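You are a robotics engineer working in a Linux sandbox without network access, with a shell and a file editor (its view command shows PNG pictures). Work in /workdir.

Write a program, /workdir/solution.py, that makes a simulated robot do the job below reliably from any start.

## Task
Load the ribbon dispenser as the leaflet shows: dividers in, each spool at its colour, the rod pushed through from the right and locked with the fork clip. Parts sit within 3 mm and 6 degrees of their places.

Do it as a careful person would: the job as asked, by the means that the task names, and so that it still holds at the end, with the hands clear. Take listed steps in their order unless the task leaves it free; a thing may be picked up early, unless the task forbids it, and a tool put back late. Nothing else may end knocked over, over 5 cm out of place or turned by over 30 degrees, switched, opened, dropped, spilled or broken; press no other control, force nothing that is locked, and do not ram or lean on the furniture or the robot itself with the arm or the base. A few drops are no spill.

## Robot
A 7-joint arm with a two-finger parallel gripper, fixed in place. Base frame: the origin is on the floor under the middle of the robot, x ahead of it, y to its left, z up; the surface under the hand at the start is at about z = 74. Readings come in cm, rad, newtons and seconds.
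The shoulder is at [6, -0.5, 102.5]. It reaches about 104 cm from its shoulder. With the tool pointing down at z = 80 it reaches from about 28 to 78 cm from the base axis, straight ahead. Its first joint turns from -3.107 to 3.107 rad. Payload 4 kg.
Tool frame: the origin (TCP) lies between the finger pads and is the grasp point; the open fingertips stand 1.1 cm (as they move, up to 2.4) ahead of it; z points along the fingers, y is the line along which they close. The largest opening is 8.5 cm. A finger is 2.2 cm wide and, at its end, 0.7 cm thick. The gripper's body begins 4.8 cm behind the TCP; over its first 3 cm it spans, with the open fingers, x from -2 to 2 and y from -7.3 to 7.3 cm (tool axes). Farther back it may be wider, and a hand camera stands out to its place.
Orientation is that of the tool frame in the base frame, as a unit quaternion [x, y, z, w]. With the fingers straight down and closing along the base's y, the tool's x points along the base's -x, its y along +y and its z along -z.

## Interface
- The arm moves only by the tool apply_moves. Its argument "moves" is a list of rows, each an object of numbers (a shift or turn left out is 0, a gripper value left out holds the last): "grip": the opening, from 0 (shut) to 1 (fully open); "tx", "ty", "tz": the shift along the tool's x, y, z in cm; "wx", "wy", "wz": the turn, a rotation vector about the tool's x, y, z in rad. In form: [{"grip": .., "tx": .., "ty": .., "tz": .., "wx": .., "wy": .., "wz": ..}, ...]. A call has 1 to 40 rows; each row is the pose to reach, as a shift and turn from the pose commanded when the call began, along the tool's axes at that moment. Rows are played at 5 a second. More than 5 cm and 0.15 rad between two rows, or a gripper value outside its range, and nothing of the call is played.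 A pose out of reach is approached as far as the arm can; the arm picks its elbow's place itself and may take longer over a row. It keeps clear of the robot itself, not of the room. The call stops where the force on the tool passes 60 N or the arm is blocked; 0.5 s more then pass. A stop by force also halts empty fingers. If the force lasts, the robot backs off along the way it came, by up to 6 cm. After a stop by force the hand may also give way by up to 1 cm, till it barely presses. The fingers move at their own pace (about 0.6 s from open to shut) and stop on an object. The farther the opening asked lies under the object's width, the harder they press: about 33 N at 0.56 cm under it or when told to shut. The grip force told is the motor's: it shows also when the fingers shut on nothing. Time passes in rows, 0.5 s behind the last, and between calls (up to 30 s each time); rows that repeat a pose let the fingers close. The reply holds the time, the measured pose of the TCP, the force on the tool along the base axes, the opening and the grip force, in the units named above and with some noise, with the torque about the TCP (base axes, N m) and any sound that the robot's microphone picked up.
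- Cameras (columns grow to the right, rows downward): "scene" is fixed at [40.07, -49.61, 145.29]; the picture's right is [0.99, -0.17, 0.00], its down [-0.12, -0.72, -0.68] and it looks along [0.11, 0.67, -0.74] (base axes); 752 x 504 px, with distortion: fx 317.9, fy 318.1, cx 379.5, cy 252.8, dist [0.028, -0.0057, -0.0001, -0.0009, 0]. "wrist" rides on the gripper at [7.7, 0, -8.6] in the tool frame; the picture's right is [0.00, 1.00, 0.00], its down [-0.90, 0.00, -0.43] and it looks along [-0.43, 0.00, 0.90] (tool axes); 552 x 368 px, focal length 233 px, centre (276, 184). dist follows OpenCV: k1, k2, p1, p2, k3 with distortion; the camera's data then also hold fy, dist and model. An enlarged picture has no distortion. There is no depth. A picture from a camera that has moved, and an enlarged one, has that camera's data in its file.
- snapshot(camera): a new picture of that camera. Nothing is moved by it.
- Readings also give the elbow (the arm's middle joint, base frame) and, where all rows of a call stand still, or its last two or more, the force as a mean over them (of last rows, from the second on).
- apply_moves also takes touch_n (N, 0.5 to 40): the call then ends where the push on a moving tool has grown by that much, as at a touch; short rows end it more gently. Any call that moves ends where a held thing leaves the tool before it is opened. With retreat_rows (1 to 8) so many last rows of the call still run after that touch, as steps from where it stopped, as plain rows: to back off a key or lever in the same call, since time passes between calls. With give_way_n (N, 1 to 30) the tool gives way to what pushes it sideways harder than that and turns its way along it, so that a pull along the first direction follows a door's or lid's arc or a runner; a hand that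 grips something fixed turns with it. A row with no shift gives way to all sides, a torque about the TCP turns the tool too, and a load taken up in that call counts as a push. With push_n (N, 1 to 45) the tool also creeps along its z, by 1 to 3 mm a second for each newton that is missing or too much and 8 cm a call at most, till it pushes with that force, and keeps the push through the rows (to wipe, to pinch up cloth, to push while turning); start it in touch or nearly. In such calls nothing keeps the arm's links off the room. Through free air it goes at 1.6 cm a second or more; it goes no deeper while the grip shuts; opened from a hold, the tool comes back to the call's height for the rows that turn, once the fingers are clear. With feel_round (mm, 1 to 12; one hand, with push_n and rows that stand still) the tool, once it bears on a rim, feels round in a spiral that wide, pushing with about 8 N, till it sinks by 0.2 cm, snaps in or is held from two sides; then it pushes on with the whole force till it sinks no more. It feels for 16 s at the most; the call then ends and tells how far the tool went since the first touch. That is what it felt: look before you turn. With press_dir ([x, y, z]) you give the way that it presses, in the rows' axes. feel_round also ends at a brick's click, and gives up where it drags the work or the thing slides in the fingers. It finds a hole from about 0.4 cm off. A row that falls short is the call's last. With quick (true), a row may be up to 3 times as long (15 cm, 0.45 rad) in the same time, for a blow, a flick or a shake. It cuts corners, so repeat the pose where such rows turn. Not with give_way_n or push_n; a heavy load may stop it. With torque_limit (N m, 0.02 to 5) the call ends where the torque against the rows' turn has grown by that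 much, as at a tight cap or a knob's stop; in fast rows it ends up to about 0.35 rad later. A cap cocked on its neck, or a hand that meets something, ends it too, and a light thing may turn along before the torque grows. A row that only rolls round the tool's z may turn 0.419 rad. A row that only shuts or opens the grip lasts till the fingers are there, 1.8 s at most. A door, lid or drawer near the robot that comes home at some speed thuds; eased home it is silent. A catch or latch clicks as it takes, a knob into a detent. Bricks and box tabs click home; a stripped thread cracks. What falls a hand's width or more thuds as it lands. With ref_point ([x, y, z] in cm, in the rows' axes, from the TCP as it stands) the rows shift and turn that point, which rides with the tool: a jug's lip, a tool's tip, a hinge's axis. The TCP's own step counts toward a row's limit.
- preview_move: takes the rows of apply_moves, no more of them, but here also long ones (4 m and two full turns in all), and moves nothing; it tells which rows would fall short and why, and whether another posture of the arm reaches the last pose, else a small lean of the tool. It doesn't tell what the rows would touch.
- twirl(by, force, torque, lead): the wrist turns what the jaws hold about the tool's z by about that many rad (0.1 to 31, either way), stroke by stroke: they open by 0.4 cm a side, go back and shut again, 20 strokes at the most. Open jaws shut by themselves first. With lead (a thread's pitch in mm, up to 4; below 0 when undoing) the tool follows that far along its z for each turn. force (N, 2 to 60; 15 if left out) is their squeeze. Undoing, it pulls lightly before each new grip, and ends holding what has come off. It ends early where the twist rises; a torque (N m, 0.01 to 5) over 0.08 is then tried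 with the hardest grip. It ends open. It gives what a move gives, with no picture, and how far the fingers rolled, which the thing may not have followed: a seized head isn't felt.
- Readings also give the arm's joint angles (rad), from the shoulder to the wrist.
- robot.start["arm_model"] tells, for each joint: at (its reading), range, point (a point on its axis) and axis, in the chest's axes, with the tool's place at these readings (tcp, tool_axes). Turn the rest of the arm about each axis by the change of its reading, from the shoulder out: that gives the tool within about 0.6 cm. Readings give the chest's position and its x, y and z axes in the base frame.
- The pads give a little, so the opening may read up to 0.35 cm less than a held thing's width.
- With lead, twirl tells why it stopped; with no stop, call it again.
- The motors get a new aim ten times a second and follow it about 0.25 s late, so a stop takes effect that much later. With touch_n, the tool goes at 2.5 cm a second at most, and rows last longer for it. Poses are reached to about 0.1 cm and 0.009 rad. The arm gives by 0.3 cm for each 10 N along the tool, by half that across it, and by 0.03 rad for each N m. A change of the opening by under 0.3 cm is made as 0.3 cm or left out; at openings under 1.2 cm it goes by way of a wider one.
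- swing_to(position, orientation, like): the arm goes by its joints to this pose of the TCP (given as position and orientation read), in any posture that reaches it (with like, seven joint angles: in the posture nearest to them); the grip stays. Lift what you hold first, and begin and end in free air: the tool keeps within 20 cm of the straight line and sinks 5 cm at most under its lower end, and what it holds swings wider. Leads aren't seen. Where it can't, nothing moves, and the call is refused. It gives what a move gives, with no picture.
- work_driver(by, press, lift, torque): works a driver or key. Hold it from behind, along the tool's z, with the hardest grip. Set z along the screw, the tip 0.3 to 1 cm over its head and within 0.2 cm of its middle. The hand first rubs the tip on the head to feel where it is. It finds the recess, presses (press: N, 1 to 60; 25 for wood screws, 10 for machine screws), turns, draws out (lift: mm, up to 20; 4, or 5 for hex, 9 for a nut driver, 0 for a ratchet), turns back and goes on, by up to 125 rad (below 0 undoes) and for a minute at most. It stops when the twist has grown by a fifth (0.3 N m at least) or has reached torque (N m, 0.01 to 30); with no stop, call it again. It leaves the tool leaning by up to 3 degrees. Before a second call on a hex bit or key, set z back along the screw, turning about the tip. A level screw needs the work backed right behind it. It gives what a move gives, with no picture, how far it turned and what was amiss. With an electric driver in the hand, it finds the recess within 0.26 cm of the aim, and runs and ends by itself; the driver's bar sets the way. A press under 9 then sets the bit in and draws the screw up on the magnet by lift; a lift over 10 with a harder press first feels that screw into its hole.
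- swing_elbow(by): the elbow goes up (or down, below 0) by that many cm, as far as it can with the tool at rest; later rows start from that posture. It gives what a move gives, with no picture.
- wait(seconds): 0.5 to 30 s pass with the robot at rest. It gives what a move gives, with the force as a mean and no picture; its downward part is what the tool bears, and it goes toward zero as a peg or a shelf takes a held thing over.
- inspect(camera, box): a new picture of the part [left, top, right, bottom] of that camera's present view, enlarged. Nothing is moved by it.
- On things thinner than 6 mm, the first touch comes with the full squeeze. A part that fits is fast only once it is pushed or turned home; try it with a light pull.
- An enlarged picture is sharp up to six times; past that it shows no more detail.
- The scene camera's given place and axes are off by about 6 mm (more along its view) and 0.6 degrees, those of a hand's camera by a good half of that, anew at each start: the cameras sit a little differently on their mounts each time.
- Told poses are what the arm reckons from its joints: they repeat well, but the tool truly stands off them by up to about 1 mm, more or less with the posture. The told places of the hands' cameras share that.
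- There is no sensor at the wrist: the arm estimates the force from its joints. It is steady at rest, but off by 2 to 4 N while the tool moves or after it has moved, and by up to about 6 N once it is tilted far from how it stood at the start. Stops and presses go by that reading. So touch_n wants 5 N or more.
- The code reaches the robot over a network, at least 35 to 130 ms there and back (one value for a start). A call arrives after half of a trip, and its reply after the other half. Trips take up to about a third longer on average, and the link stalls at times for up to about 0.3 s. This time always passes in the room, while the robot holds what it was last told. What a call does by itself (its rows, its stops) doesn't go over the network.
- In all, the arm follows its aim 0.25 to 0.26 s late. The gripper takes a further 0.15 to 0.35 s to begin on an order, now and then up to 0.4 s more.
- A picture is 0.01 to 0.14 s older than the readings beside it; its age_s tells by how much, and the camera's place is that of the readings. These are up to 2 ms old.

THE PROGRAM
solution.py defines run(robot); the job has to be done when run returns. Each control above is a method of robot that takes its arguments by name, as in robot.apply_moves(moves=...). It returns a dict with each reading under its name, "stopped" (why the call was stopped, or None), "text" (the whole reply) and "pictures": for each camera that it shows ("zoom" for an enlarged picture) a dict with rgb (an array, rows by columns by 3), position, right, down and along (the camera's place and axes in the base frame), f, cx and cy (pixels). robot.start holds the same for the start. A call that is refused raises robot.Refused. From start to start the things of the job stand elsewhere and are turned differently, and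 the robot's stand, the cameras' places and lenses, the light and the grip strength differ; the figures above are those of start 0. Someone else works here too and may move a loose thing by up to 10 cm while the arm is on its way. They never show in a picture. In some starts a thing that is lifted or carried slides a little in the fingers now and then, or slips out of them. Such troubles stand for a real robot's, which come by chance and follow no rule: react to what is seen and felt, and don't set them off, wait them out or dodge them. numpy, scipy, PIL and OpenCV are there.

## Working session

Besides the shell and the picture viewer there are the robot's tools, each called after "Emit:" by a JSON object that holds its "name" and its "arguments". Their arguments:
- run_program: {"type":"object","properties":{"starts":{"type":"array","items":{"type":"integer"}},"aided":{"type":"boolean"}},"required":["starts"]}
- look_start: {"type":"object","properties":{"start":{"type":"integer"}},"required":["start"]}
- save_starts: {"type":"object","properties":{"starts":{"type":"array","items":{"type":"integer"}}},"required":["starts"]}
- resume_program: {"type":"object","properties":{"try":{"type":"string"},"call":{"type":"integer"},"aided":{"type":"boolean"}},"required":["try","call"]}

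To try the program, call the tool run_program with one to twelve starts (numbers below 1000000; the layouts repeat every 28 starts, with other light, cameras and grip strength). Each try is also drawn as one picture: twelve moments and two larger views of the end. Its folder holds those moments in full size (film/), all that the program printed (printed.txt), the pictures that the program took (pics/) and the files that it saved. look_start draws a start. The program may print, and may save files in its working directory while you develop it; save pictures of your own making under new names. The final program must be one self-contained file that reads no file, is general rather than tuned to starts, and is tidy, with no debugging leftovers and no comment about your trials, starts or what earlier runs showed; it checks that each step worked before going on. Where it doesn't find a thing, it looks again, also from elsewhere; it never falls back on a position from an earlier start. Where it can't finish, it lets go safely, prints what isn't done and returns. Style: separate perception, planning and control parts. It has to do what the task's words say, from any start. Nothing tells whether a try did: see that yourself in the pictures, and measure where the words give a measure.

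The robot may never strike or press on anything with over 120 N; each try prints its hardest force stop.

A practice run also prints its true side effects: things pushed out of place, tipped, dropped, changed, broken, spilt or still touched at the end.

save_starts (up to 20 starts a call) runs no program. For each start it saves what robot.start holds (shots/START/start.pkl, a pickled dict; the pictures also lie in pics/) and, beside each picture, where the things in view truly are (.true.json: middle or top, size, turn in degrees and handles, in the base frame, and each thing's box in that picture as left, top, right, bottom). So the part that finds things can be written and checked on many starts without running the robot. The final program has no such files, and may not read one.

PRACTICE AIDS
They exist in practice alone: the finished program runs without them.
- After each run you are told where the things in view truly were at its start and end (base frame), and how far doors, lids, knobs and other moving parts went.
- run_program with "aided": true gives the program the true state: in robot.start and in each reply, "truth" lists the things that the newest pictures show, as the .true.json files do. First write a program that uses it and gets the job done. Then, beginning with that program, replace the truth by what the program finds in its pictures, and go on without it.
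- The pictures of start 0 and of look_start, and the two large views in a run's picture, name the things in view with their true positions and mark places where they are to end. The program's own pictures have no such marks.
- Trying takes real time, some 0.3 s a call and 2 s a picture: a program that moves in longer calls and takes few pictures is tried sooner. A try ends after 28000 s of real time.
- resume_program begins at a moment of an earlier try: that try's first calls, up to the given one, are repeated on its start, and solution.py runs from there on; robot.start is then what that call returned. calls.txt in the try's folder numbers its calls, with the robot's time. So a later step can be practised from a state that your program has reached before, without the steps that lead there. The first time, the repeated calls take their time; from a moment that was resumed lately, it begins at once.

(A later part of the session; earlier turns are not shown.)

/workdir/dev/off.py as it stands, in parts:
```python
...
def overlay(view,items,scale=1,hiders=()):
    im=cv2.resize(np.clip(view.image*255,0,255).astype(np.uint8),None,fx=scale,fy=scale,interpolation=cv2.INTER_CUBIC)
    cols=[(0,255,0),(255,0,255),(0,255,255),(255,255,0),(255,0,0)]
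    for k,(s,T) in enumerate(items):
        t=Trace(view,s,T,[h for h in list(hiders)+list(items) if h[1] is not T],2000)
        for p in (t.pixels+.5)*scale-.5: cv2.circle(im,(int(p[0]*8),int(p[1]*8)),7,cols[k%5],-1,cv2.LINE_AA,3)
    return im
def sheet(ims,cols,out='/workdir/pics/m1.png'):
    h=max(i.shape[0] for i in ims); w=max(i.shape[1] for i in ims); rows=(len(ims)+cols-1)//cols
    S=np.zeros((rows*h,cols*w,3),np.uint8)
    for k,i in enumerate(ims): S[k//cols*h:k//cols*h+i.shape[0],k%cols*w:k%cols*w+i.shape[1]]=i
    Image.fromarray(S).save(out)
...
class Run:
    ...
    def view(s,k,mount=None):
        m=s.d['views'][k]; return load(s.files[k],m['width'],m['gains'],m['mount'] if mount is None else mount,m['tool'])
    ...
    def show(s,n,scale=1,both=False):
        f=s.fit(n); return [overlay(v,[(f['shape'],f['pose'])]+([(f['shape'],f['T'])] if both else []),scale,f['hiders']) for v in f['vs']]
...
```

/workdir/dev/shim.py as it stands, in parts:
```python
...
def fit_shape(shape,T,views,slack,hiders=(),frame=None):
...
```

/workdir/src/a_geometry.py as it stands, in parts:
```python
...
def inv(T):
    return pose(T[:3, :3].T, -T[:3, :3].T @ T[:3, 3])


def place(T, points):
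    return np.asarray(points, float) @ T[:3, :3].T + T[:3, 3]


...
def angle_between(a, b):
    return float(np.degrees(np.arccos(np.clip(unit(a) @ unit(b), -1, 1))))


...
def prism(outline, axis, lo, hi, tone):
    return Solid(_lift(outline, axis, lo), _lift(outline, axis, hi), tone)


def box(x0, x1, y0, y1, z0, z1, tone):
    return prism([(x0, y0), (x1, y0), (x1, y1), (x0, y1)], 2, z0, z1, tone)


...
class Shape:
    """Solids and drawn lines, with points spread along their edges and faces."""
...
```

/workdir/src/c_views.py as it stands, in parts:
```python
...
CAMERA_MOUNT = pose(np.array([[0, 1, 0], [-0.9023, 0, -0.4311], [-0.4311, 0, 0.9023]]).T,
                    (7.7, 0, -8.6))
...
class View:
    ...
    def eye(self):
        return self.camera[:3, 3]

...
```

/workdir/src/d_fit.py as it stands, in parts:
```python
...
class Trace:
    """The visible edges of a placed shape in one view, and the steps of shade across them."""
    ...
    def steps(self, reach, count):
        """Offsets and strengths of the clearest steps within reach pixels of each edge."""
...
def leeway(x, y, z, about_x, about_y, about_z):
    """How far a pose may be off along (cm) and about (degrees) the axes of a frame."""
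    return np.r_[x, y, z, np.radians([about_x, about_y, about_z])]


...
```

View /workdir/pics/m1.png

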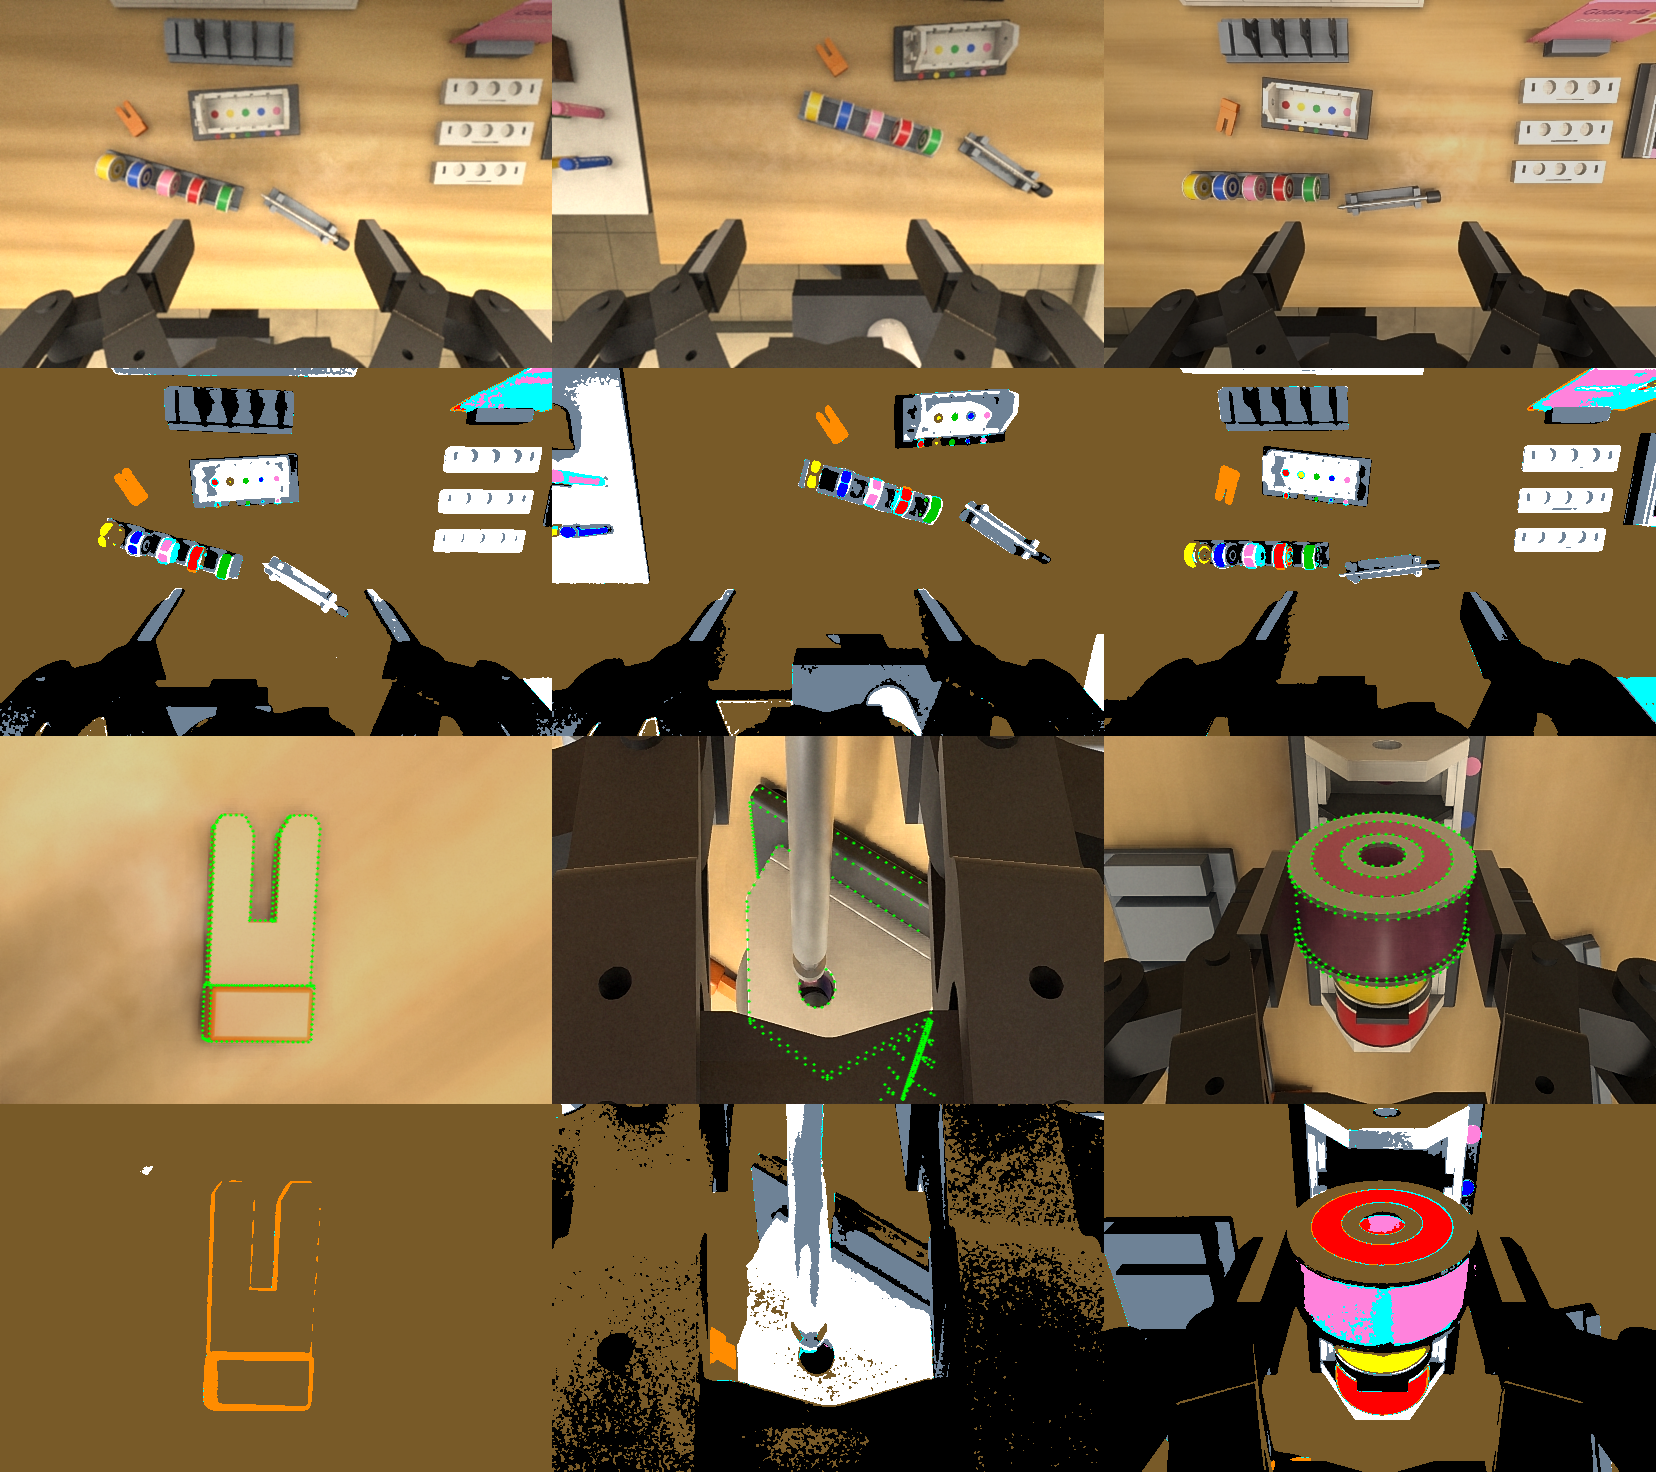

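```bash
cd /workdir; cat > dev/q.py <<'E'
exec(open('/workdir/dev/off.py').read())
R2=Run('015_start2'); v=R2.view(73)
for px in ((273,299),(150,276),(380,274)):
    r=CAMERA_MOUNT[:3,:3]@np.r_[(np.array(px)-v.centre)/v.focal,1]; c=(inv(v.tool)@v.camera)[:3,3]; r=(inv(v.tool)@v.camera)[:3,:3]@np.r_[(np.array(px)-v.centre)/v.focal,1]
    print([c+r*(x-c[0])/r[0] for x in (3.7,3,2,0,-3)])
def shape(p):
    w,L,H,th,tb,g,gz,cw,cg,hw=p
    prong=[(g,-gz),(w,-gz),(w,-L+0.28),(cw,-L),(cg,-L),(g,-L+0.48)]
    s=[box(-hw,hw,-th,th,0,H,'orange'),box(-w,w,-tb,tb,-gz,0,'orange')]+[prism([(k*a,b) for a,b in prong],1,-tb,tb,'orange') for k in(-1,1)]
    return Shape(s,step=0.15)
sets=[]
for name in ('013','015_start2','015_start5'):
    R=Run(name); groups=[]
    for n,f in enumerate(R.d['fits']):
        if f['shape']=='clip' and f['who'] in('measure','find_loose') and f['q'][0]>0.55 and f['pose'][2,3]<75:
            for g in groups:
                if np.linalg.norm((g[0]-f['pose'])[:3,3])<0.5: g[1].update(f['views']); break
            else: groups.append([f['pose'],set(f['views'])])
    for T,ks in groups:
        ks=sorted(ks); ks=ks if len(ks)<7 else ks[:2]+ks[-4:]
        vs=[R.view(k) for k in ks]; spread=max(angle_between(a.eye-T[:3,3],b.eye-T[:3,3]) for a in vs for b in vs)
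        if spread>25: sets.append([T,vs]); print(name,ks,'%.0f'%spread,T[:3,3])
def score(p):
    S=shape(p); r=[]
    for T,vs in sets:
        for v in vs:
            t=Trace(v,S,T,[]); w,st=t.steps(6,3); r+=list(np.max(st*np.exp(-0.5*(w/1.2)**2),1))
    return np.mean(r)
p=np.array([1.47,4.68,1.6,.58,.21,.365,1.83,1.28,.645,1.47])
for it in range(5):
    for s in sets: s[0]=fit_shape(shape(p),s[0],s[1],leeway(.1,.1,.1,2,2,2)).pose
    for i in range(len(p)):
        ds=np.linspace(-1,1,5)*0.04; p[i]+=ds[np.argmax([score(p+d*np.eye(len(p))[i]) for d in ds])]
    print(p,'%.3f'%score(p),np.array([place(s[0],shape(p).corners)[:,2].min() for s in sets]))
R5=Run('015_start5'); 
sheet(R5.show(166)+[overlay(v,[(shape(p),sets[1][0])]) for v in sets[1][1][-2:]]+[overlay(v,[]) for v in sets[-1][1][-2:]],3)
E
python3 dev/q.py; grep -A3 "^pick.*clip" runs/015_start5/log.txt | cut -c1-150
```

```text
[array([ 3.7 , -0.13, -6.36]), array([ 3.  , -0.11, -5.97]), array([ 2.  , -0.07, -5.4 ]), array([ 0.  , -0.01, -4.28]), array([-3.  ,  0.08, -2.58])]
[array([ 3.7 , -0.72, -6.26]), array([ 3.  , -0.79, -5.85]), array([ 2.  , -0.9 , -5.26]), array([ 0.  , -1.11, -4.08]), array([-3.  , -1.43, -2.32])]
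[array([ 3.7 ,  0.4 , -6.25]), array([ 3.  ,  0.5 , -5.83]), array([ 2.  ,  0.65, -5.24]), array([ 0.  ,  0.96, -4.06]), array([-3.  ,  1.42, -2.29])]
013 [34, 35, 368, 369, 403, 404] 38 [66.11 13.46 74.39]
013 [407, 408, 409, 412, 413, 414] 81 [ 42.04 -39.11  74.27]
015_start2 [12, 13, 99, 100, 104, 105] 38 [71.25 13.36 74.3 ]
015_start2 [108, 109, 126, 127, 128, 129] 46 [ 53.96 -17.99  74.33]
015_start2 [132, 133, 144, 147, 148, 149] 40 [ 50.11 -26.96  74.42]
015_start5 [12, 13, 428, 429, 440, 441] 40 [68.11 12.4  74.58]
[1.47 4.7  1.6  0.56 0.17 0.39 1.79 1.3  0.65 1.45] 0.536 [73.83 73.89 73.73 73.74 73.69 73.76]
[1.47 4.72 1.6  0.56 0.17 0.39 1.81 1.28 0.67 1.45] 0.543 [73.85 73.9  73.76 73.76 73.74 73.79]
[1.47 4.72 1.6  0.56 0.17 0.39 1.79 1.28 0.67 1.45] 0.542 [73.84 73.91 73.76 73.76 73.75 73.79]
[1.49 4.72 1.6  0.56 0.17 0.39 1.79 1.26 0.67 1.45] 0.541 [73.84 73.91 73.76 73.76 73.77 73.79]
[1.49 4.72 1.6  0.56 0.17 0.39 1.81 1.28 0.67 1.45] 0.542 [73.84 73.91 73.75 73.76 73.8  73.76]
pick @506 t719 clip w2.9 o4.0 c3.0 tool [68.44 15.26 76.81 lean 21 final False
   fit#521 measure clip [212] d [0.04 0.00 -0.07 | -3.0 -0.1 6.2] e0.82 t1.00 s1.00
   fit#522 measure clip [212, 213] d [0.01 -0.16 0.02 | -0.7 -0.2 -1.1] e0.69 t1.00 s0.97
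   glide @512 touch off [0.04 0.   0.56] F [-1.7, 0.4, 1.5] 
```

```bash
cd /workdir && wc -l src/*.py && cat src/0_head.py src/a_geometry.py src/b_shapes.py
```

```text
   17 src/0_head.py
  200 src/a_geometry.py
  178 src/b_shapes.py
  140 src/c_views.py
  169 src/d_fit.py
  263 src/e_find.py
  149 src/f_scene.py
  368 src/g_plan.py
  106 src/h_arm.py
  175 src/i_look.py
  197 src/j_job.py
 1962 total
"""Loads a ribbon dispenser: dividers, spools by colour, the rod, and the fork clip that locks it.

Perception fits models of the things to pictures of the hand's camera, planning
chooses grasps and places among them, and control moves the arm with a light
touch and checks each step.
"""

import re
from dataclasses import dataclass, replace
from functools import cached_property, lru_cache
from itertools import chain, cycle, product

import cv2
import numpy as np
from scipy import ndimage
from scipy.optimize import linear_sum_assignment
from scipy.spatial.transform import Rotation
# --------------------------------------------------------------------------
# Geometry: poses are 4 x 4 matrices, lengths are in cm
# --------------------------------------------------------------------------

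EX, EY, EZ = np.eye(3)


def unit(v):
    v = np.asarray(v, float)
    return v / np.maximum(np.linalg.norm(v, axis=-1, keepdims=True), 1e-12)


def pose(R=None, t=(0, 0, 0)):
    T = np.eye(4)
    if R is not None:
        T[:3, :3] = R
    T[:3, 3] = t
    return T


def shift(x=0.0, y=0.0, z=0.0):
    return pose(None, (x, y, z))


def turn(axis, degrees):
    return pose(Rotation.from_rotvec(np.radians(degrees) * unit(axis)).as_matrix())


def nudge(v):
    """The pose of a shift (first three numbers) and a rotation vector."""
    return pose(Rotation.from_rotvec(v[3:]).as_matrix(), v[:3])


def difference(T):
    """The inverse of nudge."""
    return np.r_[T[:3, 3], Rotation.from_matrix(T[:3, :3]).as_rotvec()]


def inv(T):
    return pose(T[:3, :3].T, -T[:3, :3].T @ T[:3, 3])


def place(T, points):
    return np.asarray(points, float) @ T[:3, :3].T + T[:3, 3]


def moved(T, by):
    """The pose shifted along the base axes."""
    return pose(T[:3, :3], T[:3, 3] + by)


def raised(T, by):
    return moved(T, by * EZ)


def angle_between(a, b):
    return float(np.degrees(np.arccos(np.clip(unit(a) @ unit(b), -1, 1))))


def heading(v):
    return float(np.degrees(np.arctan2(v[1], v[0])))


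class Solid:
    """A convex solid spanned by two rings of corners, painted in one tone."""

    def __init__(self, lower, upper, tone, rounded=False):
        lower, upper = np.asarray(lower, float), np.asarray(upper, float)
        self.tone = tone
        self.corners = np.vstack([lower, upper])
        self.middle = self.corners.mean(0)
        self.radius = np.linalg.norm(self.corners - self.middle, axis=1).max()
        n = len(lower)
        nxt, prv = np.roll(np.arange(n), -1), np.roll(np.arange(n), 1)
        cap = unit(np.cross(lower[1] - lower[0], lower[2] - lower[1]))
        sides = unit(np.cross(lower[nxt] - lower, upper - lower))
        normals = np.vstack([sides, cap, cap])
        anchors = np.vstack([lower, lower[0], upper[0]])
        normals *= np.sign(np.sum(normals * (anchors - self.middle), 1))[:, None]
        self.normals, self.offsets = normals, np.sum(normals * anchors, 1)
        self.edges = []
        for i in range(n):
            self.edges += [(lower[i], lower[nxt[i]], normals[i], normals[n], True),
                           (upper[i], upper[nxt[i]], normals[i], normals[n + 1], True),
                           (lower[i], upper[i], normals[i], normals[prv[i]], not rounded)]
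        self.faces = [np.array([lower[i], lower[nxt[i]], upper[nxt[i]], upper[i]])
                      for i in range(n)] + [lower, upper]

    def depth(self, points):
        """How far the points lie outside (below 0: inside)."""
        return (points @ self.normals.T - self.offsets).max(1)

    def blocks(self, points, eye):
        """Which of the points does the solid hide from the eye?"""
        hidden = np.zeros(len(points), bool)
        ray = eye - points
        near = np.linalg.norm(np.cross(unit(ray), self.middle - points), axis=1) < self.radius
        if near.any():
            gap = self.offsets - points[near] @ self.normals.T
            rate = ray[near] @ self.normals.T
            t = gap / np.where(np.abs(rate) < 1e-9, 1e-9, rate)
            enter = np.where(rate < -1e-9, t, 0.0).max(1)
            leave = np.where(rate >= -1e-9, t, 1.0).min(1)
            hidden[near] = enter < leave
        return hidden


def _lift(outline, axis, at):
    return np.insert(np.asarray(outline, float), axis, at, axis=1)


def prism(outline, axis, lo, hi, tone):
    return Solid(_lift(outline, axis, lo), _lift(outline, axis, hi), tone)


def box(x0, x1, y0, y1, z0, z1, tone):
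    return prism([(x0, y0), (x1, y0), (x1, y1), (x0, y1)], 2, z0, z1, tone)


def circle(radius, centre=(0, 0), n=32):
    a = 2 * np.pi * (np.arange(n) + 0.5) / n
    return np.asarray(centre) + radius * np.c_[np.cos(a), np.sin(a)]


def cone(axis, lo, hi, r_lo, r_hi, tone, n=32):
    return Solid(_lift(circle(r_lo, n=n), axis, lo), _lift(circle(r_hi, n=n), axis, hi),
                 tone, rounded=True)


def ring(axis, at, facing, centre, radius):
    """A circle drawn on a face: the edge of a dot or of a hole."""
    points = _lift(circle(radius, centre, 16), axis, at)
    normal = np.eye(3)[axis] * facing
    return [(a, b, normal, normal, True) for a, b in zip(points, np.roll(points, -1, 0))]


def mirrored(outline):
    """An outline completed by its mirror image in the first coordinate."""
    return list(outline) + [(-a, b) for a, b in reversed(outline)]


class Shape:
    """Solids and drawn lines, with points spread along their edges and faces."""

    def __init__(self, solids, lines=(), step=0.25):
        self.solids = solids
        self.corners = np.vstack([s.corners for s in solids])
        self.low, self.high = self.corners.min(0), self.corners.max(0)
        self.middle = (self.low + self.high) / 2
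        self.radius = np.linalg.norm(self.corners - self.middle, axis=1).max()
        self._sample_edges(lines, step)
        self._sample_faces(max(2 * step, 0.4))
        self.cloud = np.vstack([self.point[self.convex], self.skin])

    def _sample_edges(self, lines, step):
        rows = []
        groups = [(s.edges, s.tone) for s in self.solids] + [(lines, "line")]
        for edges, tone in groups:
            for a, b, n1, n2, sharp in edges:
                length = np.linalg.norm(b - a)
                count = int(round(length / step)) or int(length > 0.3 * step)
                rows += [(a + (b - a) * (k + 0.5) / count, (b - a) / length, n1, n2, sharp, tone)
                         for k in range(count)]
        point, along, n1, n2, sharp, tone = (np.array(c) for c in zip(*rows))
        plus, minus = unit(n1 + n2), unit(n1 - n2)
        outer, left, right = (self.depth(point + 0.02 * d) < 0 for d in (plus, minus, -minus))
        drawn = tone == "line"
        convex = ~outer & ~left & ~right
        concave = sharp & outer & (left != right)
        keep = convex | concave | drawn
        away = np.where(concave[:, None], np.where(left[:, None], -minus, minus), plus)
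        self.point, self.along, self.n1, self.n2 = point[keep], along[keep], n1[keep], n2[keep]
        self.sharp, self.tone, self.away = sharp[keep], tone[keep], away[keep]
        self.convex = (convex & ~drawn)[keep]

    def _sample_faces(self, step):
        rng = np.random.default_rng(0)
        points, normals, tones = [], [], []
        for solid in self.solids:
            for face, normal in zip(solid.faces, solid.normals):
                for b, c in zip(face[1:-1], face[2:]):
                    area = np.linalg.norm(np.cross(b - face[0], c - face[0])) / 2
                    weights = rng.dirichlet([1, 1, 1], int(area / step ** 2 + rng.random()))
                    points += list(weights @ np.array([face[0], b, c]))
                    normals += [normal] * len(weights)
                    tones += [solid.tone] * len(weights)
        points, normals = np.array(points), np.array(normals)
        keep = self.depth(points + 0.02 * normals) > 0
        self.skin, self.skin_normal, self.skin_tone = points[keep], normals[keep], np.array(tones)[keep]

    def depth(self, points):
        return np.min([s.depth(points) for s in self.solids], axis=0)

    def nearest(self, points, limit):
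        """About how near the nearest of the points comes, if that is under the limit."""
        points = points[np.all((points > self.low - limit) & (points < self.high + limit), axis=1)]
        return min(self.depth(points).min(), limit) if len(points) else limit

    def blocks(self, points, eye):
        return np.any([s.blocks(points, eye) for s in self.solids], axis=0)


# --------------------------------------------------------------------------
# The things of the job and the hand, as shapes
#
# Every shape has z up and y along the rod's line. The dispenser's origin is
# on the table under its middle dot, and its y points from the end that takes
# the rod (the leaflet's right) to the end with the guide for the clip.
# --------------------------------------------------------------------------

TABLE_Z = 74.0
COLOURS = ("red", "yellow", "green", "blue", "pink")
PITCH = 2.825
FLOOR_Z, HOLE_Z, WALL_TOP, GUIDE_TOP, SIDE_TOP = 1.45, 4.0, 5.8, 4.0, 2.94
WALL_IN, WALL_OUT, GUIDE_IN = 6.865, 7.645, 8.2
BAY_Y = [PITCH * k for k in (2, 1, 0, -1, -2)]
SLOT_Y = [PITCH * k for k in (1.5, 0.5, -0.5, -1.5)]
FLOOR_DOTS, FRONT_DOTS = [(0, FLOOR_Z + 0.05)], [(-3.965, 0.95), (-3.43, 2.165)]  # x and z
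RACK_Y = [4.5 * k for k in (-2, -1, 0, 1, 2)]
REST_FLOOR, ROD_REST_Z = 0.57, 2.45
DIVIDER_TOP, SPOOL_SEAT_Z, SPOOL_REST_Z = 5.32, 3.95, 3.05
SPOOL_RADIUS, SPOOL_HALF = 2.465, 1.11
KNOB_RADIUS, KNOB_LENGTH, ROD_LENGTH = 1.18, 2.5, 17.5
CLIP_HEAD, CLIP_BLADE, CLIP_Y = 1.6, 4.68, 7.9


def dispenser_shape():
    wall = mirrored([(3.38, FLOOR_Z), (3.38, SIDE_TOP), (1.39, WALL_TOP)])
    block = mirrored([(1.17, FLOOR_Z), (1.17, 2.64), (1.1, SIDE_TOP)])
    solids = [box(-4.49, 4.49, -9.8, 10.3, 0.3, 0.89, "dark"),
              box(-3.38, 3.38, -WALL_OUT, 8.92, 0.89, FLOOR_Z, "white")]
    lines = []
    for s in (-1, 1):
        solids += [prism(wall, 1, s * WALL_IN, s * WALL_OUT, "white"),
                   box(s * 2.985, s * 3.38, -WALL_IN, WALL_IN, FLOOR_Z, SIDE_TOP, "white"),
                   box(s * 0.875, s * 2.085, GUIDE_IN, 8.59, FLOOR_Z, GUIDE_TOP, "white"),
                   box(s * 1.55, s * 2.085, WALL_OUT, GUIDE_IN, FLOOR_Z, GUIDE_TOP - 0.1, "white")]
        solids += [prism([(y + a, b) for a, b in block], 0, s * 2.59, s * 2.985, "white")
                   for y in BAY_Y]
        lines += ring(1, s * WALL_OUT, s, (0, HOLE_Z), 0.58)
        lines += ring(1, s * WALL_IN, -s, (0, HOLE_Z), 0.58)
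    for y in BAY_Y:
        lines += ring(2, FLOOR_Z + 0.02, 1, (0, y), 0.74)
        lines += ring(2, 0.91, 1, (-3.965, y), 0.47)
        lines += ring(0, -3.4, -1, (y, 2.165), 0.57)
    return Shape(solids, lines, step=0.3)


def divider_shape():
    foot = mirrored([(2.68, 0), (2.9, 0.25), (2.9, 1.44), (1.18, 3.32)])
    solids = [prism(foot, 1, -0.185, 0.185, "black"),
              box(-1.18, 1.18, -0.185, 0.185, 3.32, DIVIDER_TOP, "black")]
    lines = [e for s in (-1, 1) for e in ring(1, s * 0.185, s, (0, 2.52), 0.67)]
    return Shape(solids, lines, step=0.12)


def spool_shape(colour):
    solids = [cone(1, -0.935, 0.935, 2.355, 2.355, colour)]
    lines = []
    for s in (-1, 1):
        solids.append(cone(1, s * 0.935, s * SPOOL_HALF, SPOOL_RADIUS, SPOOL_RADIUS, "mixed"))
        for radius in (0.635, 1.1, 1.885):
            lines += ring(1, s * SPOOL_HALF, s, (0, 0), radius)
    shape = Shape(solids, lines, step=0.25)
    on_label = np.abs(np.hypot(shape.skin[:, 0], shape.skin[:, 2]) - 1.5) < 0.3
    shape.skin_tone[on_label] = colour
    return shape


def rod_shape():
    knob = [(-KNOB_LENGTH, 1.03), (-2.35, KNOB_RADIUS), (-0.15, KNOB_RADIUS), (0, 1.03)]
    shaft = [(0, 0.5), (14.87, 0.5), (15.34, 0.285), (16.12, 0.285)]
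    point = [(16.12, 0.5), (16.44, 0.5), (ROD_LENGTH, 0.13)]
    return Shape([cone(1, a, b, ra, rb, tone, n=20)
                  for profile, tone in ((knob, "black"), (shaft, "metal"), (point, "metal"))
                  for (a, ra), (b, rb) in zip(profile, profile[1:])], step=0.18)


def clip_shape():
    prong = [(0.365, -1.83), (1.47, -1.83), (1.47, -4.4), (1.28, -CLIP_BLADE),
             (0.645, -CLIP_BLADE), (0.365, -4.2)]
    solids = [box(-1.47, 1.47, -0.58, 0.58, 0, CLIP_HEAD, "orange"),
              box(-1.47, 1.47, -0.21, 0.21, -1.83, 0, "orange")]
    solids += [prism([(s * a, b) for a, b in prong], 1, -0.21, 0.21, "orange") for s in (-1, 1)]
    return Shape(solids, step=0.15)


def rack_shape():
    ends = [-11.17] + [y + s * 0.31 for y in RACK_Y for s in (-1, 1)] + [11.17]
    return Shape([box(-3.57, 3.57, -11.17, 11.17, 0, REST_FLOOR, "grey")]
                 + [box(-2.48, 2.48, a, b, REST_FLOOR, 1.72, "grey")
                    for a, b in zip(ends[::2], ends[1::2])], step=0.4)


def spool_rest_shape():
    return Shape([box(-2.58, 2.58, -13.5, 13.5, 0, REST_FLOOR, "grey")]
                 + [box(s * 1.84, s * 2.58, -13.5, 13.5, REST_FLOOR, 1.18, "grey")
                    for s in (-1, 1)], step=0.4)


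def rod_rest_shape():
    solids = [box(-1.97, 1.97, -6.8, 6.8, 0, REST_FLOOR, "grey")]
    for s in (-1, 1):
        solids.append(box(-0.65, 0.65, s * 5.46, s * 6.8, REST_FLOOR, ROD_REST_Z - 0.45, "grey"))
        solids += [box(t * 0.65, t * 1.97, s * 5.46, s * 6.8, REST_FLOOR, 2.6, "grey") for t in (-1, 1)]
    return Shape(solids, step=0.4)


def finger_reach(width):
    """How far the fingertips stand ahead of the TCP at this opening."""
    return float(np.sqrt(5.75 ** 2 - (width / 2 - 0.57) ** 2)) - 3.33


def link(a, b, half_thickness, half_width):
    along = unit(np.subtract(b, a)) * half_thickness
    across = np.array([-along[1], along[0]])
    a, b = a - along, b + along
    return prism([a + across, b + across, b - across, a - across], 0, -half_width, half_width, "hand")


def finger_solids(width):
    tip, h = finger_reach(width), width / 2
    solids = []
    for s in (-1, 1):
        pad = mirrored([(0.8, tip), (1.09, tip - 0.3), (1.09, tip - 3.75)])
        back = [(s * (h + a), tip - b) for a, b in ((0.65, 0.6), (1.2, 1.0), (1.4, 3.75), (0.65, 3.75))]
        knuckle, elbow = (s * (h + 0.75), tip - 4.45), (s * (h + 2.55), tip - 5.0)
        solids += [prism(pad, 1, s * h, s * (h + 0.65), "hand"), prism(back, 0, -0.8, 0.8, "hand"),
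                   link((s * 1.32, -7.75), knuckle, 0.6, 1.95), link(knuckle, elbow, 0.65, 1.35),
                   link(elbow, (s * (5.6 + h / 7), -6.3 - h / 2), 0.7, 1.35)]
    return solids + [box(-2.6, 2.6, -3.8, 3.8, -10, -6.4, "hand")]


@lru_cache(maxsize=None)
def _hand_shapes(width):
    body = [cone(2, -13, -8.2, 4.2, 3.8, "hand", n=12), cone(2, -31, -13, 4.8, 4.7, "hand", n=12),
            box(3.0, 9.7, -1.8, 1.8, -12.2, -8.2, "hand"), box(-7.3, -3.0, -1.8, 1.8, -13, -8, "hand"),
            box(3.0, 7.5, -4.7, 4.7, -16.5, -13.5, "hand")]
    return Shape(finger_solids(width), step=0.3), Shape(body, step=1.0)


def fingers_shape(width):
    return _hand_shapes(round(min(max(width, 0.0), 8.5), 1))[0]


def hand_body_shape():
    return _hand_shapes(8.5)[1]


def pads_shape(width):
    """The edges of the two pads that the hand's camera sees sharply."""
    tip, h = finger_reach(width), width / 2 - 0.025 - 0.006 * (width - 5)
    corner = tip - 0.24
    lines = []
    for s in (-1, 1):
        ends = [((-1.08, s * h, tip - 0.8), (-1.08, s * h, tip - 3.2)),
                ((1.08, s * h, tip - 0.8), (1.08, s * h, tip - 3.2)),
                ((-0.5, s * h, tip + 0.09), (0.5, s * h, tip + 0.09)),
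                ((1.08, s * (h + 0.15), corner), (1.08, s * (h + 0.55), corner)),
                ((1.08, s * (h + 0.645), corner - 0.3), (1.08, s * (h + 0.645), corner - 0.8))]
        lines += [(np.array(a), np.array(b), EX, EX, True) for a, b in ends]
    return Shape([box(-1, 1, -1, 1, -31, -30, "hand")], lines, step=0.08)


def clearance(shape, T, placed, limit=1.0):
    """About how far a placed shape keeps from the table and from the others, up to a limit."""
    points = place(T, shape.cloud)
    gaps = [points[:, 2].min() - TABLE_Z, limit]
    for other, U in placed:
        if np.linalg.norm(place(T, shape.middle) - place(U, other.middle)) < shape.radius + other.radius + limit:
            gaps += [other.nearest(place(inv(U), points), limit),
                     shape.nearest(place(inv(T) @ U, other.cloud), limit)]
    return float(min(gaps))


DISPENSER, DIVIDER, ROD, CLIP = dispenser_shape(), divider_shape(), rod_shape(), clip_shape()
RACK, SPOOL_REST, ROD_REST = rack_shape(), spool_rest_shape(), rod_rest_shape()
SPOOLS = {colour: spool_shape(colour) for colour in COLOURS}
```

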